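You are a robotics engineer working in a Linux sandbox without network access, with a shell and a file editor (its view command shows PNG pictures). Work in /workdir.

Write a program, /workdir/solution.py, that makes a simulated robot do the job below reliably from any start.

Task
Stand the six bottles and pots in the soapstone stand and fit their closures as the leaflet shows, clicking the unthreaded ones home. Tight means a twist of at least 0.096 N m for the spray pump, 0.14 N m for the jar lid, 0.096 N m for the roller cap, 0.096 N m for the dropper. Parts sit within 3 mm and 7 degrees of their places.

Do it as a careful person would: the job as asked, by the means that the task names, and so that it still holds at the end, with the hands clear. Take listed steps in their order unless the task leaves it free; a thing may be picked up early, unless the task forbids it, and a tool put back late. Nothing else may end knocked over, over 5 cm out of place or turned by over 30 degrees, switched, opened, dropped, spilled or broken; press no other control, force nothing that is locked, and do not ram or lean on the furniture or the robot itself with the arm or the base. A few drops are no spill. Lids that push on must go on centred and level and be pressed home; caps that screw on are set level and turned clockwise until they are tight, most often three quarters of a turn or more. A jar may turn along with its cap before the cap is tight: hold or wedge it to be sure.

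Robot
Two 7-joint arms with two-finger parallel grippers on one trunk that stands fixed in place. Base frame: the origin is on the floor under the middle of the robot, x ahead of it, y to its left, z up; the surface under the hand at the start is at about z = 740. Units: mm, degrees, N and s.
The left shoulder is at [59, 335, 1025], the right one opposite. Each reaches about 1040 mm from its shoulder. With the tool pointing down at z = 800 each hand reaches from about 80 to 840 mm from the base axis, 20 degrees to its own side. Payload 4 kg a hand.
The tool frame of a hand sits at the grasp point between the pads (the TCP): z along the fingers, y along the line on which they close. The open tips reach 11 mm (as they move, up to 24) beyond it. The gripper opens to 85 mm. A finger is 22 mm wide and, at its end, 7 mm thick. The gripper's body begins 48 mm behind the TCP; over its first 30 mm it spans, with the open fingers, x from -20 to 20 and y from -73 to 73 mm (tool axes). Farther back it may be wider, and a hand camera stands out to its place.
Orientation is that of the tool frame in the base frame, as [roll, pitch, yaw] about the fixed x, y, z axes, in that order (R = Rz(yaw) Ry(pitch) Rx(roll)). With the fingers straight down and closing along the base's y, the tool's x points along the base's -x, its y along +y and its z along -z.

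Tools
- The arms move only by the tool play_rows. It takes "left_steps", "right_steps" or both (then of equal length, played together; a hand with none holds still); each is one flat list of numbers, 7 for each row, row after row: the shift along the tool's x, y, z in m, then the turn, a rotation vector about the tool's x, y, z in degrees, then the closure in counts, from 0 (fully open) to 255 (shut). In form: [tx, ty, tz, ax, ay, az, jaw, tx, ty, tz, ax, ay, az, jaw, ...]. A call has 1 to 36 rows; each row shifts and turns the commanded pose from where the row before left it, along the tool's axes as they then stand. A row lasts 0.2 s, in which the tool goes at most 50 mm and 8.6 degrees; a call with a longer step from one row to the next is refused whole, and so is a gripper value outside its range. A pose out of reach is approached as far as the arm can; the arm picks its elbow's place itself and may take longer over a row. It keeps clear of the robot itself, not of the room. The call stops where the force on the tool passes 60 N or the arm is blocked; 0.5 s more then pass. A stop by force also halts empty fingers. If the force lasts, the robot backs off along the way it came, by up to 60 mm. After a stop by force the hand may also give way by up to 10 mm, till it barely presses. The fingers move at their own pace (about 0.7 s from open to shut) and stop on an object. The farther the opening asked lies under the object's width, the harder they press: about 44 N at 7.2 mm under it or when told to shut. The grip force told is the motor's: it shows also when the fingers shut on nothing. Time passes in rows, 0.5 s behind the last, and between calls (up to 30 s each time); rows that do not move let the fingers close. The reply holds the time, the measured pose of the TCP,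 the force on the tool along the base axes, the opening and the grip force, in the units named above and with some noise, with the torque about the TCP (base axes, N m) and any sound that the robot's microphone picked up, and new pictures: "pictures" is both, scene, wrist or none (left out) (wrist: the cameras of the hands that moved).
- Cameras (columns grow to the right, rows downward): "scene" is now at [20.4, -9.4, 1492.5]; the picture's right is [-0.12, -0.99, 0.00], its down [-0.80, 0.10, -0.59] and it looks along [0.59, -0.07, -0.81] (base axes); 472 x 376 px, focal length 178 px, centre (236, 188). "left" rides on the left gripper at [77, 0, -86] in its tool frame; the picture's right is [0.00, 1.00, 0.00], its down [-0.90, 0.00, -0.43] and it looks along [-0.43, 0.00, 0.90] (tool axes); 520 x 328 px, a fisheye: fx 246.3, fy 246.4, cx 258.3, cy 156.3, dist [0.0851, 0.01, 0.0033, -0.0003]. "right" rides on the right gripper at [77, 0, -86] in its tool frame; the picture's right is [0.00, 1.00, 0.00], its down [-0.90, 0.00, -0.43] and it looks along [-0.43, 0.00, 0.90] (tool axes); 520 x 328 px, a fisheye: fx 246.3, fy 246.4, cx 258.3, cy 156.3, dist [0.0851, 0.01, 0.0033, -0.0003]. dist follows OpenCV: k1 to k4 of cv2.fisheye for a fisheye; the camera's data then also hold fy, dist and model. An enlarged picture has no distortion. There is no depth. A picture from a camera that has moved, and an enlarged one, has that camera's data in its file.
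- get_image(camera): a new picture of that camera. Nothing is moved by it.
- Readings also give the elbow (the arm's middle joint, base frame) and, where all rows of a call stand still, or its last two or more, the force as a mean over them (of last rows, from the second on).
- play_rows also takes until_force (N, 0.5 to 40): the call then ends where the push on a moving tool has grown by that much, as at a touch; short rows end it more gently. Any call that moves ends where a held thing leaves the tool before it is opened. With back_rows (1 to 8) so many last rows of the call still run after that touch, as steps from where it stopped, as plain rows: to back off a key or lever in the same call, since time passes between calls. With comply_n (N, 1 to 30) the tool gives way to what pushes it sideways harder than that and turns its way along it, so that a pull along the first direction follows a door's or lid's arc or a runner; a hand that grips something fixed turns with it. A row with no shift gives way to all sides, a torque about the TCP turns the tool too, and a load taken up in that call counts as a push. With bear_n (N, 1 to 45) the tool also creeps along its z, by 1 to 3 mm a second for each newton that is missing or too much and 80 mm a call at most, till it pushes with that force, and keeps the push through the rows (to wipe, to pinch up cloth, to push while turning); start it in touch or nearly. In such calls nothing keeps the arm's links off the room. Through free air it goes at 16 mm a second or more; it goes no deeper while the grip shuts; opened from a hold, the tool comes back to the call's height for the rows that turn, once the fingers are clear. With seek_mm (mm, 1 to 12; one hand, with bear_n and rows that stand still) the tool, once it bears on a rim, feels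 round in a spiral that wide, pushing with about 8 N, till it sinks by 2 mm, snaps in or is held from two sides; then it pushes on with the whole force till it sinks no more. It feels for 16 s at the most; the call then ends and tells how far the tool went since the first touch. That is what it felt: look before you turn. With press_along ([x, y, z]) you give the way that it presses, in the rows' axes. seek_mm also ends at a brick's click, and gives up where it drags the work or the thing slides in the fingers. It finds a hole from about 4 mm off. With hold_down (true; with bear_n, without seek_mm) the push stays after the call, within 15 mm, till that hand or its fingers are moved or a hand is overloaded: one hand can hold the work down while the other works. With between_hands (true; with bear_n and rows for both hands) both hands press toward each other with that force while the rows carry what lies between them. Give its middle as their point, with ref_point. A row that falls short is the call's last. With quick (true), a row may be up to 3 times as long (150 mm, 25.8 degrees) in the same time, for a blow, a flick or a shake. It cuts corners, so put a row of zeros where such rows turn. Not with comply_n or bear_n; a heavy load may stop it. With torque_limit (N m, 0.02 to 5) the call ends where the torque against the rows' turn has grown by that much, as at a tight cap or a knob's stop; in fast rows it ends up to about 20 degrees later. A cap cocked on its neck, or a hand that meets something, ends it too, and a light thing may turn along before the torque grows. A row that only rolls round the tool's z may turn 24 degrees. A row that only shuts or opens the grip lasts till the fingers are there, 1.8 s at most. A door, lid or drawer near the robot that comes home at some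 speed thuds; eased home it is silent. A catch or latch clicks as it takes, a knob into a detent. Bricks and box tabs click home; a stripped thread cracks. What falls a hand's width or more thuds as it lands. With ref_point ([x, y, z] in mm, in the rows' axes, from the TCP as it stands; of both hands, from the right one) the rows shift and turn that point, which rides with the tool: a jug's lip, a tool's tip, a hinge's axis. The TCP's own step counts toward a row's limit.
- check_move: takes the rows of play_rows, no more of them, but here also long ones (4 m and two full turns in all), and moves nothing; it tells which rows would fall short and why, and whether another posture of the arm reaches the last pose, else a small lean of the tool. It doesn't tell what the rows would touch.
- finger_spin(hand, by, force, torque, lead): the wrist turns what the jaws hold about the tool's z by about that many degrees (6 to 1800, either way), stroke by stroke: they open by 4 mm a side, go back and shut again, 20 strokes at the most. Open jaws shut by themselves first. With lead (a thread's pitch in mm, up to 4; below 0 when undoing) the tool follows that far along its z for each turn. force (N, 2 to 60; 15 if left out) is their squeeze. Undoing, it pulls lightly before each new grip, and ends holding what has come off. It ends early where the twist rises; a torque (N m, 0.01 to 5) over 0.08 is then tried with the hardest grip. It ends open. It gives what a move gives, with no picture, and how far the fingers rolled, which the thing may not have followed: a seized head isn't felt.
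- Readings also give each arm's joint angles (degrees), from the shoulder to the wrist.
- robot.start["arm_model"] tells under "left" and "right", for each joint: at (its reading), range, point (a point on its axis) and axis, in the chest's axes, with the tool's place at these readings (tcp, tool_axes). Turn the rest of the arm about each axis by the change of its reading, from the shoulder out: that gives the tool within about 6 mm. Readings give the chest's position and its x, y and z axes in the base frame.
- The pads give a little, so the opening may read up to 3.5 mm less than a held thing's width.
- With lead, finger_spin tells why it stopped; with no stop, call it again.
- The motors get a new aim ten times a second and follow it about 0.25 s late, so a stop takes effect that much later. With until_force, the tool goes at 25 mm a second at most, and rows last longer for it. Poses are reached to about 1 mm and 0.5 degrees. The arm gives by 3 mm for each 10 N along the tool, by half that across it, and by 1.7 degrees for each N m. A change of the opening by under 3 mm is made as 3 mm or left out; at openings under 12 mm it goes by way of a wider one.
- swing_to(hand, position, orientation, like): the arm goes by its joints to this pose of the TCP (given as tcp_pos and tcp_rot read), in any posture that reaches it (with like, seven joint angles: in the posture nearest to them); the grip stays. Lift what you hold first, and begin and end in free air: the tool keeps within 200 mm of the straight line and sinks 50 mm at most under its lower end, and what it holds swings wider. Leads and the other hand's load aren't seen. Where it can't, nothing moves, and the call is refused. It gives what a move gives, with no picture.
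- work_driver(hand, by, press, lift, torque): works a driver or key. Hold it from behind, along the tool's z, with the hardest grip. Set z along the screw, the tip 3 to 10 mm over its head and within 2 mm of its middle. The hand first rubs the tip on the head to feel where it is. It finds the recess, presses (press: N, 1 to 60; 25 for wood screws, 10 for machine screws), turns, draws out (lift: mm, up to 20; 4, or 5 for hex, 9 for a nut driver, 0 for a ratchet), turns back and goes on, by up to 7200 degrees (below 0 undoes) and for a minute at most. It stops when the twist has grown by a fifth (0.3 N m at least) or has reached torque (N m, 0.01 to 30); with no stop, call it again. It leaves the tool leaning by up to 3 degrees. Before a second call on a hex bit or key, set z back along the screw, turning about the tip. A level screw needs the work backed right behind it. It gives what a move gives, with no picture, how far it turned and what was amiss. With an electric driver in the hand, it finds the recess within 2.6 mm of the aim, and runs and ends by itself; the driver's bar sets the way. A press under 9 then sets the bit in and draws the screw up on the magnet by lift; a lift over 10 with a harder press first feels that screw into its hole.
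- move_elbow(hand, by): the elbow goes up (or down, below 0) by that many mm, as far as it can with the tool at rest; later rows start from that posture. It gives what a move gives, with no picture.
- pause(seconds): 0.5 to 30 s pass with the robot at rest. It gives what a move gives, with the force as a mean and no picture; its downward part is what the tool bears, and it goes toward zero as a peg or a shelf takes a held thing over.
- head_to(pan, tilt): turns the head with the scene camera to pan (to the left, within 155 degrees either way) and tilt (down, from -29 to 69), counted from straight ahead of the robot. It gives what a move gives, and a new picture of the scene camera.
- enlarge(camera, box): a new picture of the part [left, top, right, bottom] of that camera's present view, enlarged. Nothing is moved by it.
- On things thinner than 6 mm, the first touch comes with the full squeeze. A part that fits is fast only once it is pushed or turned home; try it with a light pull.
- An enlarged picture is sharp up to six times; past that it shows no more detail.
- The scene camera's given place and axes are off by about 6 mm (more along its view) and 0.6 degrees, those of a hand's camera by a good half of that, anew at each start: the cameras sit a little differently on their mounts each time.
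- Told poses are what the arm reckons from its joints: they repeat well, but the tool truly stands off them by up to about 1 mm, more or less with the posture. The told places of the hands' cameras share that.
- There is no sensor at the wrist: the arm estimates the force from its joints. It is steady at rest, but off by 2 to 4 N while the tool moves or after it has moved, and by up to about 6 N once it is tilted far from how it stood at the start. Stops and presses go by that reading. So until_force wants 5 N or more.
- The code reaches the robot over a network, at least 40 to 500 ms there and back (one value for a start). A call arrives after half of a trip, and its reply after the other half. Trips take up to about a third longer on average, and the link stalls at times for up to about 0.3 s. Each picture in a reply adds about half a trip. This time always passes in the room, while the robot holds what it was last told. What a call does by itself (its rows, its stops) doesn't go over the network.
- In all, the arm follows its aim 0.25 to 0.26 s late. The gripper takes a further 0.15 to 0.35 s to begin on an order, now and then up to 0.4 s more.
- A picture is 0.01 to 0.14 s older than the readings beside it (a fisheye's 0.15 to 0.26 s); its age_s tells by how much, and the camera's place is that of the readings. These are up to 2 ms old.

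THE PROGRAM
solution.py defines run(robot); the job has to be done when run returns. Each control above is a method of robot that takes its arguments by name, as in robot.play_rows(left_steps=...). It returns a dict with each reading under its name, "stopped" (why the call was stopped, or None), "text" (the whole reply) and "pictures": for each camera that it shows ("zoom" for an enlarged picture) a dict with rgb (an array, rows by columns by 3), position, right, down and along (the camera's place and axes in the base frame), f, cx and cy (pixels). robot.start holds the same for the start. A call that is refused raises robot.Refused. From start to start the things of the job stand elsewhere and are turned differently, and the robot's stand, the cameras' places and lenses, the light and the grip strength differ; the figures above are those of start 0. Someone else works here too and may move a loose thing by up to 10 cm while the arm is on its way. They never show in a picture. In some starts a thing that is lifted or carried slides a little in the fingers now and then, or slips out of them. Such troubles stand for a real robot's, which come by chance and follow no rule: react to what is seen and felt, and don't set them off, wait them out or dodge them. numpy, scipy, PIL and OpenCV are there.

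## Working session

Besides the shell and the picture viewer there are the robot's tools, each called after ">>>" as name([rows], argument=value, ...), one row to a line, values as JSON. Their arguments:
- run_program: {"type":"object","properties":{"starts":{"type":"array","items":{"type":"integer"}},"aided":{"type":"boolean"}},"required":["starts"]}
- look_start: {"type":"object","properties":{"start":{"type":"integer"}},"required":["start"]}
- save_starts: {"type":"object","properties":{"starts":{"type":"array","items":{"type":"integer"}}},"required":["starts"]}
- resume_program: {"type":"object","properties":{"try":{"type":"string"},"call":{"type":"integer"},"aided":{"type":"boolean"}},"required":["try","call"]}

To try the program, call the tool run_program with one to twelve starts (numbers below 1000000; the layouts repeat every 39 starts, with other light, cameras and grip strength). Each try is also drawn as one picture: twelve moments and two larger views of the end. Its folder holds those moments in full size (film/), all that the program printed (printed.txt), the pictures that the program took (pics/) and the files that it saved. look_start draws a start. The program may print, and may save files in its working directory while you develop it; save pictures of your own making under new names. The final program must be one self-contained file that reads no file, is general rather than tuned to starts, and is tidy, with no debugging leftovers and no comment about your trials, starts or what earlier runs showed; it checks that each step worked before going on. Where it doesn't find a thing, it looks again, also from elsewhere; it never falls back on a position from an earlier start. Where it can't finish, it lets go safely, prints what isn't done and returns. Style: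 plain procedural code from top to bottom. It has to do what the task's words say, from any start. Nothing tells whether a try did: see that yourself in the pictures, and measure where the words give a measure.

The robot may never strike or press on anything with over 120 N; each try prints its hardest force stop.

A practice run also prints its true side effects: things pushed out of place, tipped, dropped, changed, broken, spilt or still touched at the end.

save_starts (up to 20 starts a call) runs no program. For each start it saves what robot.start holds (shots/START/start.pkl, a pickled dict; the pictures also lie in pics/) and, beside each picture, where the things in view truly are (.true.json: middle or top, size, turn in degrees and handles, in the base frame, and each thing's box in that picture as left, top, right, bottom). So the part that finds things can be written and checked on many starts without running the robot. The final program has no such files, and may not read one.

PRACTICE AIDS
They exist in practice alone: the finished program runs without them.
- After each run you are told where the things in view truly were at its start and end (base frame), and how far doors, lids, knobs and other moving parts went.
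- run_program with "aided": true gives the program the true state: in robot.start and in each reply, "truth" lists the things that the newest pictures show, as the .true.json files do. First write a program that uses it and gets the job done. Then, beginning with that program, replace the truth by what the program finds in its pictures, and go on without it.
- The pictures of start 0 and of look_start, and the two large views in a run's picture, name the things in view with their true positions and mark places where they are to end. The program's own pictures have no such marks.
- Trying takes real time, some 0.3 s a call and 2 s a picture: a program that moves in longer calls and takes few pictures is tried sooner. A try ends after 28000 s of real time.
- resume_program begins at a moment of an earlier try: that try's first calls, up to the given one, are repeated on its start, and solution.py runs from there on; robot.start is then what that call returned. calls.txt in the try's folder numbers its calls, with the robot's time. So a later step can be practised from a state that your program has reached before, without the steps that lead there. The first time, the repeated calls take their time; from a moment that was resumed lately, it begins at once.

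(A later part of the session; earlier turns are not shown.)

```bash
cd /workdir && ls && wc -l src/*.py && cat mk.sh && cat x5.py && cat par.sh
```

```text
__pycache__
dbg.py
dev.py
e70.py
e71.py
e72.py
e73.py
e80.py
e81.py
e82.py
e83.py
e84.py
e85.py
e86.py
e87.py
e88.py
e89.py
e90.py
e91.py
ed.py
fake.py
found
hard.pkl
lib.py
lib0.py
mk.sh
mos.py
old
par.sh
part.sh
pics
res.sh
runs
sh.sh
shapefit.py
shots
solution.py
src
start0
sum.sh
t1.py
t10.py
t11.py
t12.py
t13.py
t14.py
t15.py
t16.py
t17.py
t18.py
t19.py
t2.py
t20.py
t21.py
t22.py
t23.py
t24.py
t25.py
t26.py
t27.py
t28.py
t29.py
t3.py
t30.py
t31.py
t4.py
t40.py
t41.py
t42.py
t43.py
t44.py
t45.py
t46.py
t47.py
t48.py
t5.py
t50.py
t51.py
t52.py
t53.py
t54.py
t55.py
t56.py
t6.py
t60.py
t61.py
t62.py
t63.py
t64.py
t65.py
t66.py
t67.py
t68.py
t69.py
t7.py
t70.py
t71.py
t8.py
t80.py
t81.py
t82.py
t83.py
t84.py
t85.py
t86.py
t87.py
t88.py
t89.py
t9.py
t90.py
t91.py
t92.py
t93.py
tab.py
x1.py
x10.py
x2.py
x3.py
x4.py
x5.py
x6.py
x7.py
x8.py
x9.py
xlib.py
   164 src/a_kin.py
   244 src/b_shapes.py
   275 src/c_motion.py
    92 src/d_camera.py
    91 src/e_room.py
   160 src/f_edges.py
   347 src/g_find.py
   129 src/g_look.py
   236 src/h_track.py
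   322 src/i_plan.py
   181 src/j_hands.py
   350 src/k_job.py
  2591 total
#!/bin/sh
cd /workdir && cat src/[a-x]_*.py dbg.py "$@" > solution.py && python3 -m py_compile solution.py
_install, _run, _begin, _look_over = install, run, begin, look_over
def install(name):
    import traceback
    DBG["tag"] = name
    checkpoint(f"begin {name}")
    try:
        _install(name)
    except Setback as e:
        note("SETBACK", name, e)
        raise
    except Exception:
        note("ERROR", traceback.format_exc()[-700:])
        raise Setback("error")
    finally:
        dump()
def look_over(pan):
    DBG["tag"] = "survey"
    if "BLOB" not in globals():
        _look_over(pan)
def begin(robot):
    restore(robot, BLOB) if "BLOB" in globals() else _begin(robot)
def print(*a):
    note("PRINT", *a)
def run(robot):
    import builtins, resource
    try:
        _run(robot)
        builtins.print("not done:", [n for n in GRIPS if n not in DONE], round(_time.process_time()), resource.getrusage(0).ru_maxrss // 1024)
    finally:
        dump()
_look_seated, _due5 = look_seated, is_due
def look_seated(name):
    try: _look_seated(name)
    finally:
        t = DBG.get("truth", {}).get(name.replace("kohl stick", "kohl stopper"))
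        if t: note("  TRUE", name, t["centre"], t["foot_top_z"], t["tilt"], "seat", t["centre"][2] - PARTS[name]["height"] / 2 - 750)
def is_due(name):
    DBG.setdefault("tries", {})
    ok = _due5(name) and DBG["tries"].get(name, 0) < globals().get("CAP", 3)
    if ok: DBG["tries"][name] = DBG["tries"].get(name, 0) + 1
    return ok
#!/bin/bash
# par.sh script args... : split args over two processes
export OMP_NUM_THREADS=1 OPENBLAS_NUM_THREADS=1; s=$1; shift; a=("$@"); h=$(( (${#a[@]}+1)/2 ))
python3 $s "${a[@]:0:$h}" > /tmp/o1 2>&1 & python3 $s "${a[@]:$h}" > /tmp/o2 2>&1; wait; cat /tmp/o1 /tmp/o2
```

```bash
cd /workdir && cat src/k_job.py
```

```text
def home(name):
    """Where a part belongs."""
    if name in POCKETS:
        return POSES["stand"] @ frame(np.eye(3), [*POCKETS[name], -STAND["depth"]])
    return POSES[SEATS[name][0]] @ frame(np.eye(3), UP * SEATS[name][1])


def base_of(name):
    return name if name in POCKETS else base_of(SEATS[name][0])


def entry(name):
    """How high over its place a part is clear of what it goes into or over."""
    if name in POCKETS:
        return STAND["depth"]
    tops = [placed(POSES[part], UP * PARTS[part]["height"])[2] for part in DONE if base_of(part) == base_of(name)]
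    return max(tops) - home(name)[2, 3]


def misfit(name):
    """How far a part is beside its place and over it, and how much it leans."""
    offset = bounds(name, POSES[name])[0] - bounds(name, home(name))[0]
    return np.linalg.norm(offset[:2]), offset[2], angle_between(POSES[name][:3, 2], UP)


def is_on_seat(name):
    """Whether a part sits squarely in its pocket or on its neck, home or not."""
    if name not in POSES:
        return False
    aside, above, tilt = misfit(name)
    facing = name not in LABELLED or POSES[name][:3, 1] @ home(name)[:3, 1] > 0.9
    return aside < 3.5 and -4 < above < (3 if name in POCKETS else 10) and tilt < 8 and facing


def plan_fitting(name):
    """The move that takes a part straight to its place, or None."""
    if name not in SLEEVED and angle_between(POSES[name][:3, 2], UP) > 20:
        return None
    goals = home(name)[None] if name in LABELLED else spun(home(name), 4 if name in POCKETS else 24)
    return plan_move(name, goals, 65 if name in POINTED else 95 if name in SLEEVED else 32, entry(name) + 20)


def plan_detour(name):
    """A move that leaves a part where it can be taken on from: to its place, or else to be stood up; or None."""
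    here = POSES[name]
    for lying in (False, True):
        for plan in parkings(name, lying):
            POSES[name] = shifted(plan["rest"], -0.7 * UP)
            onward = next(parkings(name, False), None) if lying and name not in SLEEVED else plan_fitting(name)
            POSES[name] = here
            if onward:
                return plan
    return None


def make_room(name):
    """Put a loose neighbour that is in the way somewhere else, or else push the part itself; False if neither can be done."""
    skin, ease = placed(POSES[name], PARTS[name]["skin"]), grip_ease(name, POSES[name])
    gaps = {part: prism_distance(skin, np.array(part_prisms(part, POSES[part]))).min()
            for part in GRIPS if part in POSES and part not in DONE and part != name}
    for part in sorted(gaps, key=gaps.get):
        if gaps[part] < 70 and grip_ease(name, POSES[name], [part]) > 2 * ease + 0.3:
            locate(part)
            plan = next(itertools.chain(parkings(part, False), parkings(part, True)), None)
            if plan:
                note("plan", name, "moves " + part)
                park(part, plan)
                locate(part)
                return True
    plan = plan_nudge(name)
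    if plan:
        note("plan", name, f"nudge {plan['hand'][0]} {plan['push'].round()} lean {lean_of(plan['start']):.0f}")
        nudge(name, plan)
        check_table(plan["start"][:3, 3])
    return plan is not None


def fetch(name):
    """Get a part into a hand and over its place, putting it down on the way to grip it anew if need be."""
    for _ in range(6):
        locate(name)
        plan = plan_fitting(name)
        detour = None if plan else plan_detour(name)
        note("plan", name, plan and describe(plan), detour and describe(detour))
        if plan:
            take(name, plan, entry(name) + 20)
            return plan["hand"]
        if detour:
            park(name, detour)
        elif not make_room(name):
            break
    raise Setback(f"there is no way to grip the {name}")


def look_at_seat(hand, name):
    """From over its place, see how a part sits in the hand and where its place is."""
    if name in POCKETS:
        host, loose = "stand", (2, 2, 0.2, 0.02, 0.02, 0.3)
        view = check_hold(hand, corners(shifted(home(name), UP * STAND["depth"]), (60, 60)))
    else:
        host, loose = SEATS[name][0], (1, 1, 0.2, 0.2, 0.2, 0.5)
        view = check_hold(hand, ball(*bounds(host, POSES[host])))
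    seen = fit(host, POSES[host], [view], (3, 2, 1.2), loose)
    note("seat", name, support(host, seen, [view]), seen[:3, 3] - POSES[host][:3, 3], turn_between(POSES[host], seen))
    POSES[host] = seen


def aim(hand, height):
    """The tool pose that has the part in the hand some height over its place, turned as little as can be."""
    name, held = HELD[hand]
    now, goal = tool(hand) @ held, home(name)
    if PARTS[name]["square"]:
        goal = max(spun(goal, 4), key=lambda option: option[:3, 0] @ now[:3, 0])
    else:
        goal = goal @ frame(turn(UP * turn_between(goal, now)[2]), [0, 0, 0])
    return shifted(goal @ inverse(held), UP * height)


def height_left(hand):
    name, held = HELD[hand]
    return float((tool(hand) @ held)[2, 3] - home(name)[2, 3])


def log_state(tag, hand):
    off = (tool(hand) @ HELD[hand][1])[:3, 3] - home(HELD[hand][0])[:3, 3] if hand in HELD else tool(hand)[:3, 3]
    note(tag, off, np.array(NOW[hand + "_wrist_force"]), width(hand), LINK["clicked"])


def lower(hand, name):
    """Let the part in the hand down into its pocket or onto its neck until it bears; a plug feels round for its hole.

    A threaded closure that is on its neck at all is left there, since it might take the bottle along if lifted."""
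    enough = 4.5 if name in POINTED else 5.5 if name in POCKETS else 8.5
    threaded = name in SEATS and SEATS[name][2] > 0
    for force in (7, 11, 15):
        look_at_seat(hand, name)
        if height_left(hand) > entry(name) + 3 or force > 7:
            feel(hand, aim(hand, min(entry(name) + 5, height_left(hand))), 14, 5)
        if height_left(hand) > 32 and feel(hand, aim(hand, 24), force, 3) < 1.5:
            look_at_seat(hand, name)
        feel(hand, aim(hand, -5), force, 1.5)
        log_state("down", hand)
        if enough < height_left(hand) < (22 if threaded else 10 if name in POINTED else 0):
            seek = {} if threaded else {"seek_mm": 5}
            play(hand, [np.zeros(6)] * 2, bear_n=force + 2, press_along=(-tool(hand)[2, :3]).tolist(), **seek)
            note("  seek", extra_text())
            log_state("sought", hand)
        if height_left(hand) < (12 if threaded and force == 15 else enough):
            return
        glide(hand, shifted(tool(hand), UP * 7), 5)
    raise Setback(f"the {name} does not go in")


def press(hand, depth, more=0.0):
    """Push straight down, harder step by step until it clicks or has sunk by some depth, and ease off again.

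    The arm gives sideways under the load; the rows make up for that as it grows and wanes. A slanted hand pushes
    only lightly. Where the hardest push is not enough, the hand is sent down by some more."""
    start, at_ease, axes = tool(hand), force_on(hand), tool(hand)[:3, :3]
    forces, last, made_up = [9, 15, 22, 30, 38, 45, 45] if lean_of(start) < 35 else [9, 15], 9, np.zeros(3)
    while forces:
        force = forces.pop(0)
        if force == 22 and JAWS[hand] > 0:
            set_jaws(hand, 0)
        aside = ((start - tool(hand))[:3, 3] + 0.15 * (force_on(hand) - at_ease)) * [1, 1, 0]
        aside += (made_up + aside) * (force - last) / max(last, 15)
        play(hand, [[*aside @ axes / 3, 0, 0, 0]] * 3, bear_n=force, press_along=(-axes[2]).tolist())
        note("  press", force, tool(hand)[:3, 3] - start[:3, 3], force_on(hand), LINK["clicked"])
        if more and force == last == 45 and not LINK["clicked"]:
            play(hand, [[*-axes[2] * more / 2, 0, 0, 0]] * 2 + [np.zeros(6)] * 2)
        sunk = start[2, 3] - tool(hand)[2, 3]
        if sunk > depth + 6:
            play(hand, [[*axes[2] * (sunk + 0.3 * force) / 6, 0, 0, 0]] * 6)
            raise Setback(f"the {hand} hand has slid off what it pressed")
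        if force >= last and (not forces or LINK["clicked"] or sunk > depth):
            forces = [eased for eased in (31, 21, 12, 5) if eased < force - 3]
        last, made_up = force, made_up + aside


def follow_stack(bottle, views):
    """Note how a bottle has shifted in its pocket, with all that is on it."""
    shift = (fit(bottle, POSES[bottle], views, (3, 2, 1.2), (1.5, 1.5, 0.1, 0.1, 0.1, 1)) - POSES[bottle])[:3, 3] * [1, 1, 0]
    note("  stack", shift)
    for part in DONE:
        if base_of(part) == bottle:
            POSES[part] = shifted(POSES[part], shift)


def look_seated(name):
    """See how a part sits at its place; it is forgotten if it isn't there."""
    centre, radius = bounds(name, shifted(home(name), 3 * UP))
    views = close_views(nearer_hand(centre), centre, radius + 10, 3, [name, "stand"])
    if name in SEATS:
        follow_stack(base_of(name), views)
    square = level(frame(POSES[name][:3, :3], home(name)[:3, 3]))
    mouth = frame(np.eye(3), square[:3, 3] + UP * entry(name))
    cocked = [shifted(mouth @ frame(turn(turn(UP * side)[:, 0] * tilt), [0, 0, 0]) @ inverse(mouth) @ square, UP * tilt / 3.5)
              for side in range(0, 360, 45) for tilt in (14, 28)]
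    best = (-1.0, None)
    for guesses_of_pose in ([POSES[name], square, shifted(square, 5 * UP), shifted(square, 10 * UP)], cocked):
        if best[0] < 2 * plausible(name):
            poses = [fit(name, pose, views, (4, 3, 2, 1.2), (3, 3, 4, 3, 3, 3)) for pose in guesses_of_pose]
            best = max([best] + [(merit(name, pose, views) - 0.003 * angle_between(pose[:3, 2], UP), pose) for pose in poses],
                       key=lambda pair: pair[0])
    score, POSES[name] = best
    note("seated", name, score, misfit(name), turn_between(home(name), POSES[name])[2] if name in POCKETS else "")
    if score < 0.8 * plausible(name):
        forget(name)
        raise Setback(f"the {name} is not in its place")
    if name in LABELLED:
        POSES[name] = turned_to_label(name, POSES[name], views)


def set_in(name):
    """Bring a part to its place and leave it there, pressed home if it goes without turning."""
    hand = fetch(name)
    LINK["clicked"] = False
    lower(hand, name)
    checkpoint("down " + name)
    if name in SEATS and not SEATS[name][2]:
        press(hand, max(height_left(hand), 0) + 3.5)
        log_state("pressed", hand)
    let_go(hand)
    look_seated(name)


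def plan_upright(name, height, opening, widest):
    """Hand, pose and posture for the fingers to stand on a part's axis, and how far they can turn clockwise from there."""
    point = np.array([*bounds(name, POSES[name])[0][:2], height])
    yaws, options = np.arange(360, 0, -10), []
    for hand, lean in itertools.product(HANDS, (0, 2, 4, 6, 9)):
        tilt = turn(lean * unit(np.cross(UP, ARMS[hand]["point"][1] - point)))
        poses = np.array([backed(frame(tilt @ hand_down(yaw), point), tip_reach(opening)) for yaw in yaws])
        prisms = obstacles(skip=[part for part in [*DONE, name] if base_of(part) == base_of(name)])
        gaps = np.min([nearest(backed(poses, back), hand_points(opening + 12), prisms, 14).min(axis=1)
                       for back in (-7, 20, BACK)], axis=0)
        joints, cost = best_postures(hand, poses, angles(hand), obstacles(hand))
        for k, steps in itertools.product(np.nonzero(np.isfinite(cost))[0], range(min(2, widest // 10), widest // 10 + 1)):
            gap = np.take(gaps, range(k, k + steps + 1 + (steps > 0)), mode="wrap").min()
            if gap > 3 and joints[k, 6] + 10 * steps < ARMS[hand]["range"][6, 1] - 35:
                options.append((cost[k] + 1.2 * lean - gap / 3 + 25 / (steps + 1), hand, poses[k], joints[k], 10 * steps))
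    for _, hand, pose, near, stroke in sorted(options, key=lambda option: option[0])[:60]:
        stops = way_in(hand, pose, near, [backed(pose, BACK)])
        if stops and free_way(hand, (tool(hand), angles(hand)), stops[0], hand_clusters(opening + 12), obstacles(hand)):
            note("upright", name, hand, lean_of(pose), stroke, stops[0][1].round())
            return hand, pose, stops[0][1], stroke
    raise Setback(f"no hand gets over the {name}")


def push_home(name):
    """Press a part home with the shut fingers on its top; a pointed one is gripped instead every other time."""
    PUSHED.append(name)
    low, high = GRIPS[name][0]
    size = 2 * PARTS[name]["radius"] if name in POINTED and PUSHED.count(name) % 2 else 0
    level = max(low + 1, high - 10) if size else PARTS[name]["height"]
    hand, pose, posture, _ = plan_upright(name, POSES[name][2, 3] + level, size, 0)
    engage(hand)
    set_jaws(hand, size and size + 12)
    travel(hand, backed(pose, BACK), posture)
    if size:
        reach_round(hand, name, pose)
        squeeze(hand, size)
    if size or feel(hand, backed(pose, -8), 6, 2) > 1.5:
        press(hand, 6, 2.5 * (PUSHED.count(name) > 1))
    set_jaws(hand, size and size + 12)
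    glide(hand, backed(pose, BACK), 15)


def screw(name):
    """Turn a closure that sits on its neck until it is tight; if it jams while still high, undo it."""
    size, pitch = 2 * PARTS[name]["radius"], 4 if PARTS[name]["radius"] > 20 else 3
    low, high = GRIPS[name][0]
    start = POSES[name][2, 3]
    hand, pose, posture, stroke = plan_upright(name, start + max(low + 4.5, high - 16), size, 120)
    engage(hand)
    set_jaws(hand, size + 12)
    travel(hand, backed(pose, BACK), posture)
    reach_round(hand, name, pose)
    turned = stops = 0
    while stops < 2 and turned < 1500:
        reply = call("finger_spin", hand=hand, by=stroke, lead=pitch, force=15, torque=1.8 * SEATS[name][2])
        turned += reply["fingers rolled"]
        stops = stops + 1 if reply["stopped"] else 0
        note("  spin", reply["fingers rolled"], reply["strokes"], (inverse(pose) @ tool(hand))[:3, 3], (reply["stopped"] or "")[:140])
        sunk = np.clip(turned / 360 * pitch, 0, max(start - home(name)[2, 3], 0))
        back = shifted(pose, -UP * sunk)
        play(hand, rows_between(tool(hand), back, 10, 8))
    note("screwed", name, turned, stops)
    if stops:
        squeeze(hand, size)
        play(hand, [[0, 0, 0, 0, 0, -2]] * 2)
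        set_jaws(hand, size + 12)
    glide(hand, backed(tool(hand), BACK), 15)
    if not stops:
        raise Setback(f"the {name} does not get tight")


def install(name):
    """Bring a part home from wherever it is, and see that it is."""
    LINK["clicked"] = False
    if is_on_seat(name):
        look_seated(name)
    if not is_on_seat(name):
        set_in(name)
        if not is_on_seat(name):
            raise Setback(f"the {name} does not sit right")
    if name in SEATS and (SEATS[name][2] or not LINK["clicked"]):
        (screw if SEATS[name][2] else push_home)(name)
        look_seated(name)
    if not is_on_seat(name) or misfit(name)[1] > 2.8 and not LINK["clicked"]:
        raise Setback(f"the {name} is not home")
    POSES[name] = level(frame(POSES[name][:3, :3], [*bounds(name, POSES[name])[0][:2], home(name)[2, 3]]))
    DONE.append(name)


def is_due(name):
    """Whether a part is still to be fitted, with all that goes under it in place."""
    stack = [part for part in [*POCKETS, *SEATS] if base_of(part) == base_of(name)]
    return name not in DONE and all(part in DONE for part in stack[:stack.index(name)])


def attempt(step, *arguments):
    """Try a step; after a setback, free the hands. True if it worked."""
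    try:
        step(*arguments)
        return True
    except Setback as setback:
        print(f"Setback: {setback}.")
    try:
        recover()
    except Setback as setback:
        print(f"Setback: {setback}.")
    return False


def run(robot):
    begin(robot)
    if any(attempt(look_over, pan) for pan in (0, -12, 12)):
        for name in [*POCKETS, *SEATS] * 2:
            for _ in range(5):
                if is_due(name) and not attempt(install, name):
                    attempt(check_stand)
                    if name in POSES and not is_on_seat(name):
                        attempt(check_table, POSES[name][:3, 3])
    for hand in HANDS:
        attempt(rest, hand)
    undone = [name for name in [*POCKETS, *SEATS] if name not in DONE]
    print(f"Not done: {', '.join(undone)}." if undone else "All parts are in place.")
```

```bash
cd /workdir && time ./par.sh fake.py 5 11 15 0 2>&1 | tail -30
```

```text
== 5 119s swings 102
   spray pump:  ; nudge l [-45.   0.   0.] lean 18 ; l c16 w26 pl13 0>90 z82
   dropper:  ; nudge r [-43. -14.   0.] lean 18 ; r c10 w25 pl13 60>30 z56
== 11 131s swings 107
   almond oil bo: r c3 w32 pl13 0>0 z26 ; r c5 w32 pl13 50>40 z23 ; r c1 w32 pl13 0>0 z17
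   powder shaker: r c2 w42 pl13 0>0 z30 ; r c4 w42 pl13 60>30 z19 ; r c1 w42 pl13 0>0 z15
   kohl stick:  ; nudge r [-36. -26.   0.] lean 0 ; r c10 w14 pl13 60>30 z29
== 15 64s swings 81
== 0 197s swings 109
   roller bottle: r c6 w26 pl13 0>0 z29 ; r c6 w26 pl13 50>40 z25 ; r c1 w26 pl13 0>0 z18
   rose water bo: l c4 w36 pl13 15>15 z36 ; r c11 w17 pl13 60>30 z71 ; r c2 w36 pl13 10>10 z25
real	4m23.199s
user	8m6.427s
sys	0m15.723s
```

```bash
cd /workdir && cat src/j_hands.py && cat dbg.py | head -80
```

```text
def squeeze(hand, size):
    """Close the jaws on a part: lightly on a wide one, and hard on a narrow one, which offers little hold."""
    set_jaws(hand, size - 3.5 if size > 20 else 0)
    if not size - 5 < width(hand) < size + 3.5:
        raise Setback(f"the jaws closed to {width(hand):.0f} mm on {size:.0f} mm")


def centred(held, level, roll):
    """A part's pose in the tool frame once the jaws have closed on it at some height along its axis."""
    point = placed(held, UP * level)
    axis = unit(held[:3, 2] * [1, 0, 1])
    across = unit(np.cross(axis, [0, 1, 0]))
    sides = [np.c_[across, np.cross(axis, across), axis] @ turn(UP * spin) for spin in range(roll, 360, 90)]
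    rotation = max(sides, key=lambda side: side[:, 0] @ held[:3, 0])
    return frame(rotation, point * [1, 0, 1] - rotation @ UP * level)


def reach_round(hand, name, pose):
    """Bring the open fingers round a part."""
    if feel(hand, pose, 9) > 2.5:
        raise Setback(f"the fingers met something on the way to the {name}")


def pick(name, plan):
    """Take hold of a part, after a last look at it."""
    hand, grip, start = plan["hand"], plan["grip"], plan["start"]
    engage(hand)
    set_jaws(hand, plan["size"] + plan["play"])
    travel(hand, backed(start @ grip, BACK), plan["posture"])
    settle()
    centre, radius = bounds(name, start)
    view = photograph(hand, ball(centre, radius + 8))
    pose = fit(name, start, [view], (3, 2, 1.2), (1.5, 1.5, 0.4, 0.4, 0.4, 0.8))
    note("last look", name, merit(name, pose, [view]), pose[:3, 3] - start[:3, 3], turn_between(start, pose))
    if merit(name, pose, [view]) < 0.4 * plausible(name):
        SNAGS.append(start @ grip)
        raise Setback(f"the {name} is not where it was")
    try:
        reach_round(hand, name, pose @ grip)
        note("arrive", (inverse(pose @ grip) @ tool(hand))[:3, 3], turn_between(pose @ grip, tool(hand)))
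        squeeze(hand, plan["size"])
    except Setback:
        SNAGS.append(pose @ grip)
        set_jaws(hand, plan["size"] + plan["play"])
        feel(hand, backed(pose @ grip, BACK), 20)
        raise
    note("grip", name, plan["size"], width(hand), NOW[hand + "_finger_force"], NOW[hand + "_wrist_force"])
    held = centred(inverse(tool(hand)) @ pose, placed(grip, UP * (tip_reach(plan["size"]) - 6))[2], roll_of(name, start))
    if not PARTS[name]["square"]:
        held = max(spun(held, 4), key=lambda option: option[:3, 0] @ grip[0, :3])
    HELD[hand], GRIPPED[hand], TAKEN[hand] = (name, held), held, tool(hand) @ held
    del POSES[name]


def is_empty(hand):
    """Whether the jaws hold nothing; if they have gone slack, they are closed further to be sure."""
    if JAWS[hand] > 0 and NOW[hand + "_finger_force"] < 8:
        set_jaws(hand, 0)
    return width(hand) < 5


def check_hold(hand, also=np.zeros((0, 3))):
    """Look at the part in the hand and note how it sits there, slid or not; returns the view."""
    name, held = HELD[hand][0], GRIPPED[hand]
    settle()
    if is_empty(hand):
        raise Setback(f"the {name} has slipped out")
    was, axes = tool(hand) @ held, tool(hand)[:3, :3]
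    centre, radius = bounds(name, was)
    view = photograph(hand, np.r_[ball(centre, radius + 6), also])
    pose = fit(name, was, [view], (3, 2, 1.2), (1, 0.4, 1, 0.5, 1.5, 0.5), axes)
    best = first = (merit(name, pose, [view]), pose)
    sinking = unit(axes[:, 1] * axes[2, 1] - UP)
    pivot = frame(np.eye(3), placed(tool(hand), UP * (tip_reach(width(hand)) - 8)))
    for slide, twist in itertools.product(range(0, 33, 4), (0, -8, 8)):
        if slide > 12 and best[0] > plausible(name):
            break
        guess = shifted(pivot @ frame(turn(axes[:, 1] * twist), [0, 0, 0]) @ inverse(pivot) @ was, slide * sinking)
        pose = fit(name, guess, [view], (4, 3, 2, 1.2), (2, 0.4, 2, 0.5, 3, 0.5), axes)
        score = merit(name, pose, [view]) - 0.1 - 0.012 * angle_between(pose[:3, 2], was[:3, 2])
        if score > max(best[0], plausible(name)):
            best = (score, pose)
    new = inverse(tool(hand)) @ best[1]
    note("hold", name, first[0], best[0], placed(new, PARTS[name]["middle"]) - placed(held, PARTS[name]["middle"]),
         held[:3, :3] @ turn_between(held, new), width(hand))
    if np.linalg.norm(placed(new, PARTS[name]["middle"]) - placed(held, PARTS[name]["middle"])) > 1.8:
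        GRIPPED[hand] = new
    HELD[hand] = view["held"] = (name, new)
    return view


def let_go(hand):
    """Open the jaws a little and draw the hand back."""
    if is_empty(hand):
        raise Setback(f"the {HELD[hand][0]} has slipped out")
    name, held = HELD.pop(hand)
    POSES[name] = tool(hand) @ held
    set_jaws(hand, min(85, width(hand) + 9))
    glide(hand, backed(tool(hand), BACK), 15)


def lift(hand):
    name, held = HELD[hand]
    glide(hand, shifted(tool(hand), UP * lift_height(name, tool(hand) @ held)), 10)


def carry(hand, goal, rise, near):
    """Bring the part in the hand to some height over a goal, in a posture near a given one."""
    over = shifted(goal @ inverse(HELD[hand][1]), UP * rise)
    posture, cost = (row[0] for row in best_postures(hand, [over], near, obstacles(hand)))
    travel(hand, over, posture if np.isfinite(cost) else None)


def put_down(hand, goal):
    """Set the part in the hand down on what is below it, at about a goal."""
    check_hold(hand)
    goal = goal @ inverse(HELD[hand][1])
    feel(hand, shifted(goal, UP * 8), 14, 5)
    touched = feel(hand, shifted(goal, -UP * 12), 6, 1.5)
    note("put down", touched, tool(hand)[:3, 3] - goal[:3, 3])
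    let_go(hand)


def take(name, plan, rise):
    """Pick a part up and bring it over the goal of a plan."""
    hand = plan["hand"]
    pick(name, plan)
    lift(hand)
    check_hold(hand)
    try:
        carry(hand, plan["goal"], rise, plan["over"])
    except Setback:
        SNAGS.append(plan["start"] @ plan["grip"])
        raise


def park(name, plan):
    take(name, plan, 25)
    put_down(plan["hand"], plan["goal"])
    POSES[name] = plan["rest"]


def nudge(name, plan):
    """Push a part along the table with the shut fingers; the same push is not tried again soon."""
    hand, start, way = plan["hand"], plan["start"], unit(plan["push"])
    SNAGS.append(start)
    engage(hand)
    set_jaws(hand, 0)
    travel(hand, backed(start, BACK), plan["posture"])
    if feel(hand, start, 7) < 2.5:
        if feel(hand, shifted(tool(hand), plan["push"] + 4 * way), 8, 3) < np.linalg.norm(plan["push"]) / 2:
            POSES[name] = plan["rest"]
        glide(hand, shifted(tool(hand), -3 * way + UP), 5)
    note("nudged", name, plan["push"], (tool(hand) - start)[:3, 3])
    glide(hand, backed(tool(hand), BACK), 15)


def recover():
    """After a setback, leave both hands empty and in free air."""
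    for hand in list(HELD):
        name = HELD[hand][0]
        try:
            settle()
            if not is_empty(hand):
                lift(hand)
                carry(hand, TAKEN[hand], 25, angles(hand))
                put_down(hand, TAKEN[hand])
        except Setback:
            settle()
        if hand in HELD and not is_empty(hand):
            feel(hand, shifted(tool(hand), UP * (ROOM["top"] - tool(hand)[2, 3])), 6)
            POSES[name] = tool(hand) @ HELD.pop(hand)[1]
            set_jaws(hand, min(85, width(hand) + 9))
        elif hand in HELD:
            POSES[name] = tool(hand) @ HELD.pop(hand)[1]
            forget(name)
    for hand in HANDS:
        if tool(hand)[2, 3] < ROOM["top"] + 150:
            feel(hand, shifted(tool(hand), UP * 60), 15)


import pickle as _pickle, time as _time, copy as _copy
np.set_printoptions(precision=2, suppress=True, linewidth=170)
DBG = {"n": 0, "views": [], "tag": "", "t0": _time.time()}
_call, _make_view = call, make_view
def call(control, **arguments):
    reply = _call(control, **arguments)
    DBG["n"] += 1
    h = arguments.get("hand") or ("left" if "left_steps" in arguments else "right" if "right_steps" in arguments else None)
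    if h:
        extra = " / ".join(l for l in reply["text"].splitlines() if l.split(":")[0].strip() not in LINK["robot"].start and "joints allow" not in l and "mean force" not in l)
        opts = {k: v for k, v in arguments.items() if k in ("bear_n", "until_force", "by")}
        open("trace.txt", "a").write(f"{DBG['n']} {NOW['time_s']:.1f} {control[:4]} {h[0]} {opts or ''} {tool(h)[:3,3].round(1)} F{force_on(h)} w{width(h):.1f}/{JAWS[h]:.0f} g{NOW[h+'_finger_force']} J{angles(h).round()} {("LIKE" + str(np.round(arguments["like"]))) if "like" in arguments and np.abs(angles(h) - arguments["like"]).max() > 6 else ""} {extra[:260]}\n")
    if "truth" in reply: DBG.setdefault("truth", {}).update({t["name"]: t for t in reply["truth"]} if isinstance(reply["truth"], list) else {})
    for l in reply["text"].splitlines():
        if l.startswith("heard"): note("  ", l)
    return reply
def make_view(picture, hand=None):
    view = _make_view(picture, hand)
    view["n"] = DBG["n"]
    DBG["views"].append(dict({k: v for k, v in view.items() if k != "rgb"}, tag=DBG["tag"], poses=dict(POSES), done=list(DONE), time=NOW["time_s"],
                             joints=angles(hand) if hand else None))
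    return view
def dump():
    _pickle.dump({"views": DBG["views"], "ROOM": ROOM, "POSES": POSES, "CAMERAS": CAMERAS, "ARMS": ARMS, "NOW": {k: v for k, v in NOW.items() if k != "pictures"}, "extra": DBG.get("extra")}, open("log.pkl", "wb"))
_Setback_init = Setback.__init__
def _init(self, *a):
    _Setback_init(self, *a)
    open("setbacks.txt", "a").write(f"{DBG['n']} {NOW.get('time_s')} {a}\n")
Setback.__init__ = _init

def _fmt(x):
    if isinstance(x, (float, np.floating)): return f"{x:.2f}"
    if isinstance(x, np.ndarray) and x.shape == (4, 4): return f"<{x[:3,3].round(1)} t{angle_between(x[:3,2],UP):.1f}>"
    if isinstance(x, (list, tuple)): return "(" + " ".join(_fmt(y) for y in x) + ")"
    return str(x)
def note(*a):
    open("notes.txt", "a").write(f"{DBG['n']} {NOW['time_s']:.0f}s v{len(DBG['views'])} " + " ".join(_fmt(x) for x in a) + "\n")
def extra_text():
    keys = [k for k in NOW if k not in ("text", "pictures")]
    return " / ".join(l for l in NOW["text"].splitlines() if l.split(":")[0].strip() not in keys or l.split(":")[0].strip() not in DBG.setdefault("keys", set(LINK["robot"].start)))[:300]
def describe(p):
    g = p['grip']
    return f"{p['hand'][0]} c{p['cost']:.1f} w{p['size']:.0f} pl{p['play']} pick{lean_of(p['start']@g):.0f} put{lean_of(p['goal']@g):.0f} tipz{(g[:3,3]+g[:3,2]*tip_reach(p['size']))[2]:.0f}"
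def checkpoint(label):
    DBG.setdefault("checks", []).append((DBG["n"], label, _copy.deepcopy(dict(ROOM=ROOM, POSES=POSES, CAMERAS=CAMERAS, ARMS=ARMS, HELD=HELD, LAST=LAST, TAKEN=TAKEN, GRIPPED=GRIPPED, JAWS=JAWS, DONE=DONE))))
    _pickle.dump(DBG["checks"], open("checks.pkl", "wb"))
    note("CHECKPOINT", label)
def restore(robot, blob):
    import base64
    state = _pickle.loads(base64.b64decode(blob))
    LINK["robot"] = robot
    NOW.update(robot.start)
    for shape in PARTS.values(): prepare_shape(shape)
    for k, v in state.items():
        globals()[k].update(v) if k != "DONE" else DONE.extend(v)
```

```bash
cd /workdir && time ./par.sh t88.py ins26 ins29 ins37 kohl31a 2>&1 | tail -30
```

```text
ins26 None None ('right', array([ -6., -19.,   0.]), 18, np.float64(-3.8), np.float64(7.8)) 0 33
ins26 None r c7 w17 pl13 5>5 z12 None 2 2
ins29 None r c9 w17 pl13 16>5 z7 None 3 3
ins37 None r c10 w17 pl13 25>25 z9 None 4 4
kohl31a None None ('right', array([-12., -16.,   0.]), 33, np.float64(-5.5), np.float64(-4.4)) 1 310
kohl31a None None ('right', array([26., 36.,  0.]), 18, np.float64(-4.4), np.float64(6.9)) 1 54
kohl31a r c13 w14 pl13 40>50 z32 None None 1 1
real	6m10.547s
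user	5m41.493s
sys	1m3.963s
```

```bash
cd /workdir && ls runs | tail -15; for s in 59 61; do echo == $s; grep -n -A32 "CHECKPOINT begin roller ball" runs/026_start$s/notes.txt | cut -c1-230 | head -60; done
```

```text
025_start6
025_start7
025_start9
026_start42
026_start43
026_start49
026_start59
026_start61
026_start63
026_start65
026_start68
026_start70
026_start74
026_start76
026_start77
== 59
250:981 1699s v246 CHECKPOINT begin roller ball insert
251-993 1716s v250 inspect roller ball insert 0.71 <[477.5 194.8 750.5] t100.1> (0.71 0.71)
252-993 1716s v250 plan roller ball insert None l c4.2 w17 pl13 pick5 put5 tipz12
253-997 1732s v251 last look roller ball insert 0.43 [ 0.1   0.11 -0.  ] [ 0.03 -0.    0.  ]
254-998 1736s v251 arrive [ 0.12  0.12 -0.13] [ 0.28 -0.    0.2 ]
255-999 1737s v251 grip roller ball insert 17.00 16.30 39.70 (-2.40 1.10 1.70)
256-1002 1739s v252 hold roller ball insert 0.30 0.30 [-0.26  0.35 -0.03] [ 0.    0.2  -0.01] 16.30
257-1008 1753s v253 hold roller ball insert 0.40 0.40 [0.87 0.39 0.9 ] [ 0.01  0.07 -0.03] 16.30
258-1010 1758s v253 put down 11.66 [ 0.1  -0.37 -0.34]
259-1024 1772s v257 inspect roller ball insert 0.59 <[486.9 203.6 750.6] t100.1> (0.59 0.59)
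260-1024 1772s v257 plan roller ball insert r c12.4 w17 pl13 pick60 put40 tipz8 None
261-1031 1793s v258 last look roller ball insert 0.51 [ 0.71 -0.47 -0.04] [ 0.    0.01 -0.  ]
262-1032 1796s v258 arrive [ 0.13 -0.99 -0.21] [ 0.06 -0.09 -0.09]
263-1033 1798s v258 grip roller ball insert 17.00 13.90 40.20 (0.90 2.30 -1.30)
264-1036 1800s v259 hold roller ball insert 0.30 0.32 [-3.09 -0.08  6.12] [-0.    0.18  0.  ] 13.90
265-1044 1818s v260 hold roller ball insert 0.30 0.30 [ 0.11 -0.06  0.06] [ 0.01  0.02 -0.01] 13.90
266-1044 1818s v260 seat roller ball insert (0.74 0.74) [0.56 0.21 0.02] [-0.    0.01 -0.01]
267-1046 1823s v260 down [ 1.35 -0.04  5.47] [-0.9  3.3 -0.9] 13.90 False
268-1047 1840s v260   seek left_mean force: [-3.93, 0.88, -0.99] / right_mean force: [-0.39, 1.74, 5.92] / right joints allow a turn about the tool's z of: [110.0, -280.0] / the right tool went since the first touch: [-4.9, 1.7, 1
269-1047 1840s v260 sought [-3.14  1.55  6.43] [ 1.3 -0.1  5.9] 13.90 False
270-1051 1843s v261 hold roller ball insert 0.30 0.30 [ 0.06 -0.04  0.01] [ 0.01 -0.02 -0.01] 13.90
271-1051 1843s v261 seat roller ball insert (0.74 0.74) [0.45 0.2  0.01] [-0.    0.02  0.01]
272-1053 1848s v261 down [0.44 0.31 5.63] [-0.1  2.6 -1.2] 13.90 False
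273-1054 1866s v261   seek left_mean force: [-3.91, 0.83, -0.78] / right_mean force: [-0.44, 1.92, 5.9] / right joints allow a turn about the tool's z of: [110.0, -270.0] / the right tool went since the first touch: [4.4, -1.6, 0.
274-1054 1866s v261 sought [ 5.45 -1.8   5.98] [-1.6  3.4  6. ] 13.90 False
275-1058 1869s v262 hold roller ball insert 0.32 0.32 [ 0.13 -0.07  0.03] [ 0.01  0.03 -0.01] 13.90
276-1058 1869s v262 seat roller ball insert (0.74 0.69) [-0.22  0.36  0.03] [-0.    0.02  0.06]
277-1061 1874s v262 down [ 0.29 -0.47  5.53] [ 0.2  3.2 -1.4] 13.90 False
278-1062 1892s v262   seek left_mean force: [-3.86, 0.8, -0.75] / right_mean force: [-0.49, 1.91, 6.01] / right joints allow a turn about the tool's z of: [110.0, -270.0] / the right tool went since the first touch: [-4.3, -3.5, 0
279-1062 1892s v262 sought [-3.24 -3.89  5.82] [3.  1.  6.2] 13.90 False
280-1064 1894s v262 SETBACK roller ball insert the roller ball insert does not go in
281-1064 1894s v262 PRINT Setback: the roller ball insert does not go in.
282-1075 1917s v263 hold roller ball insert 0.42 0.42 [-0.01 -0.06 -0.21] [ 0.    0.08 -0.  ] 13.90
--
285:1090 1944s v266 CHECKPOINT begin roller ball insert
286-1102 1959s v270 inspect roller ball insert 0.67 <[485.6 201.  749.4] t100.1> (0.67 0.67)
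287-1102 1959s v270 plan roller ball insert r c12.6 w17 pl13 pick60 put40 tipz8 None
288-1109 1975s v271 last look roller ball insert 0.54 [0.6  0.38 0.02] [-0.    0.01  0.  ]
289-1110 1978s v271 arrive [ 0.1  -0.68 -0.45] [0.18 0.   0.24]
290-1111 1980s v271 grip roller ball insert 17.00 14.40 39.50 (1.40 3.30 -1.40)
291-1114 1982s v272 hold roller ball insert 0.35 0.35 [ 0.15 -0.18  0.26] [ 0.02 -0.27 -0.02] 14.40
292-1122 1998s v273 hold roller ball insert 0.20 0.20 [ 0.16 -0.15  0.12] [-0. -0.  0.] 14.40
293-1122 1998s v273 seat roller ball insert (0.77 0.74) [ 0.33 -0.48 -0.02] [0.02 0.02 0.  ]
294-1124 2003s v273 down [0.38 0.2  1.12] [0.5 2.2 0.9] 14.40 False
295-1124 2003s v273 CHECKPOINT down roller ball insert
296-1125 2005s v273   press 9 [ 0.2  0.1 -0.7] [-1.3  1.2  9. ] False
297-1126 2006s v273    heard: snap
298-1126 2006s v273   press 15 [-0.1 -0.2 -2.1] [-1.3  0.7 13.3] True
299-1127 2007s v273   press 5 [-0.2 -0.1 -1.9] [0.1 1.3 5.8] True
300-1127 2007s v273 pressed [ 0.35  0.16 -0.68] [0.1 1.3 5.8] 14.40 True
301-1142 2028s v276   stack [-0.32  0.2   0.  ]
302-1142 2028s v276 seated roller ball insert 0.58 (0.35 -0.25 0.44) 
303-1142 2028s v276   TRUE roller ball insert (672.00 -72.00 826.00) (815.00 836.00) 0 seat 65.50
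304-1142 2028s v276 CHECKPOINT begin roller cap
305-1156 2051s v280 inspect roller cap 0.30 <[526.  399.2 740.6] t0.0> (0.30 0.30)
306-1156 2051s v280 plan roller cap l c1.7 w24 pl13 pick10 put10 tipz10 None
307-1160 2060s v281 last look roller cap 0.15 [ 0.46 -0.62 -0.04] [-0.01  0.02  0.  ]
308-1161 2063s v281 arrive [-0.55  0.88 -0.36] [ 0.26 -0.16 -0.26]
309-1162 2064s v281 grip roller cap 23.60 24.00 18.80 (-3.50 1.10 1.00)
310-1165 2067s v282 hold roller cap 0.26 0.26 [-0.17  0.36 -0.5 ] [-0.03  0.15 -0.01] 24.00
== 61
179:681 1157s v179 CHECKPOINT begin roller ball insert
180-693 1172s v183 inspect roller ball insert 0.69 <[448.5 209.3 749.7] t100.1> (0.69 0.69)
181-693 1172s v183 plan roller ball insert None None
182-693 1172s v183 plan roller ball insert nudge l [-22.   0.   0.] lean 0
183-700 1218s v183 nudged roller ball insert False [-22.   0.   0.] [-22.78   0.1    1.38]
184-713 1232s v187 inspect roller ball insert -0.51 <[427.9 224.2 750. ] t100.1> (-0.52 -0.51)
185-729 1256s v192 hunt roller ball insert None <[381.6 135.2 750.3] t100.1> ()
186-741 1276s v196 inspect roller ball insert 0.70 <[381.9 136.1 750.6] t100.1> (0.69 0.70)
187-741 1276s v196 plan roller ball insert None l c4.6 w17 pl13 pick5 put5 tipz12
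188-745 1296s v197 last look roller ball insert 0.60 [ 0.14 -0.31 -0.08] [ 0.01 -0.01 -0.  ]
189-746 1300s v197 arrive [0.21 0.52 0.92] [ 0.02 -0.03  0.18]
190-747 1301s v197 grip roller ball insert 17.00 16.40 44.40 (0.40 -2.00 0.40)
191-750 1303s v198 hold roller ball insert 0.50 0.50 [-0.36  0.43  0.12] [0.02 0.08 0.07] 16.40
192-756 1317s v199 hold roller ball insert 0.44 0.44 [-0.27 -0.38 -0.02] [-0.    0.09 -0.01] 16.40
193-758 1322s v199 put down 12.61 [-0.31 -0.02  0.6 ]
194-772 1337s v203 inspect roller ball insert 0.66 <[402.6 151.9 750.3] t100.1> (0.66 0.66)
195-772 1337s v203 plan roller ball insert r c13.3 w17 pl13 pick60 put40 tipz8 None
196-779 1356s v204 last look roller ball insert 0.52 [ 2.74 -1.1   0.  ] [ 0.02  0.01 -0.  ]
197-780 1359s v204 arrive [ 0.84 -0.71  0.59] [ 0.35  0.18 -0.14]
198-781 1360s v204 grip roller ball insert 17.00 14.00 45.00 (0.10 0.50 1.10)
199-784 1363s v205 hold roller ball insert 0.24 0.30 [-3.45  0.27  6.38] [-0.02  0.34  0.01] 14.00
200-792 1382s v206 hold roller ball insert 0.24 0.24 [0.08 0.05 0.11] [-0.01  0.07  0.01] 14.00
201-792 1382s v206 seat roller ball insert (0.79 0.75) [ 1.61  0.97 -0.07] [ 0.01  0.01 -0.02]
202-794 1386s v206 down [0.77 0.29 5.27] [0.  0.5 0.3] 14.00 False
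203-795 1404s v206   seek left_mean force: [0.41, -0.67, -0.63] / right_mean force: [0.41, -0.29, 7.59] / right joints allow a turn about the tool's z of: [140.0, -260.0] / the right tool went since the first touch: [-4.3, -2.8, 0
204-795 1404s v206 sought [-4.01 -2.05  5.97] [3.2 0.2 6.3] 14.00 False
205-799 1407s v207 hold roller ball insert 0.28 0.28 [ 0.49 -0.04  0.33] [-0.01  0.06  0.01] 14.00
206-799 1407s v207 seat roller ball insert (0.79 0.72) [ 0.51  0.44 -0.03] [ 0.    0.   -0.01]
207-801 1412s v207 down [0.5  0.39 5.03] [ 0.8 -0.4  1.1] 14.00 False
208-802 1429s v207   seek left_mean force: [0.38, -1.54, -0.01] / right_mean force: [0.43, -0.21, 7.26] / right joints allow a turn about the tool's z of: [140.0, -260.0] / the right tool went since the first touch: [-5.0, -2.0, 1
209-802 1429s v207 sought [-4.96 -2.23  6.07] [ 2.9 -0.3  7.5] 14.00 False
210-806 1432s v208 hold roller ball insert 0.27 0.27 [ 0.42 -0.09  0.27] [ 0.    0.02 -0.  ] 14.00
211-806 1432s v208 seat roller ball insert (0.78 0.75) [-0.04  0.3   0.02] [ 0.01 -0.01 -0.01]
--
220:838 1509s v212 CHECKPOINT begin roller ball insert
221-850 1525s v216 inspect roller ball insert 0.63 <[402.6 148.4 749.6] t100.1> (0.62 0.63)
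222-850 1525s v216 plan roller ball insert r c13.7 w17 pl13 pick60 put40 tipz8 None
223-857 1542s v217 last look roller ball insert 0.54 [ 0.49 -0.98 -0.05] [-0.04  0.    0.01]
224-858 1545s v217 arrive [ 0.12 -0.2  -0.05] [-0.09 -0.29 -0.07]
225-859 1547s v217 grip roller ball insert 17.00 14.00 44.40 (-0.60 -0.70 0.90)
226-862 1549s v218 hold roller ball insert 0.29 0.29 [0.41 0.23 0.39] [-0.02 -0.16  0.02] 14.00
227-870 1568s v219 hold roller ball insert 0.19 0.19 [0.49 0.12 0.47] [-0.02 -0.13  0.02] 14.00
228-870 1568s v219 seat roller ball insert (0.79 0.75) [ 0.03 -0.28 -0.02] [ 0.02 -0.01 -0.01]
229-872 1573s v219 down [1.15 0.25 1.34] [ 0.3 -1.   0.7] 14.00 False
230-872 1573s v219 CHECKPOINT down roller ball insert
231-873 1574s v219   press 9 [ 0.4  0.4 -0.1] [-2.1 -1.4 10.4] False
232-874 1576s v219   press 15 [-0.1  0.5 -0.4] [-1.7 -0.9 13.7] False
233-875 1577s v219   press 5 [0.1 0.5 0. ] [-0.9 -0.4  5.5] False
234-875 1577s v219 pressed [1.44 0.53 1.15] [-0.9 -0.4  5.5] 14.00 False
235-887 1593s v222   stack [0.33 0.12 0.  ]
236-887 1593s v222 seated roller ball insert 0.63 (0.25 1.16 0.49) 
237-887 1593s v222   TRUE roller ball insert (511.00 -31.00 827.00) (816.00 837.00) 0 seat 66.50
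238-887 1593s v222 upright roller ball insert right 0.00 0 [ 33.  39.  -0.  79.   0.  62. -63.]
239-892 1603s v222   press 9 [0.9 0.7 0.1] [-1.2 -0.1  9.8] False
240-893 1604s v222   press 15 [ 0.2  0.1 -0.3] [ 0.3  0.9 14. ] False
241-894 1606s v222   press 22 [ 0.1  0.5 -0.4] [-0.3 -0.3 21.4] False
242-895 1607s v222    heard: snap
243-895 1607s v222   press 30 [ 0.  -0.1 -1.2] [-1.3 -0.5 27.8] True
244-896 1608s v222   press 21 [ 0.   0.  -1.2] [-0.6 -1.  22.3] True
245-897 1609s v222   press 12 [ 0.   0.1 -1.1] [ 0.8 -0.8 12.9] True
```

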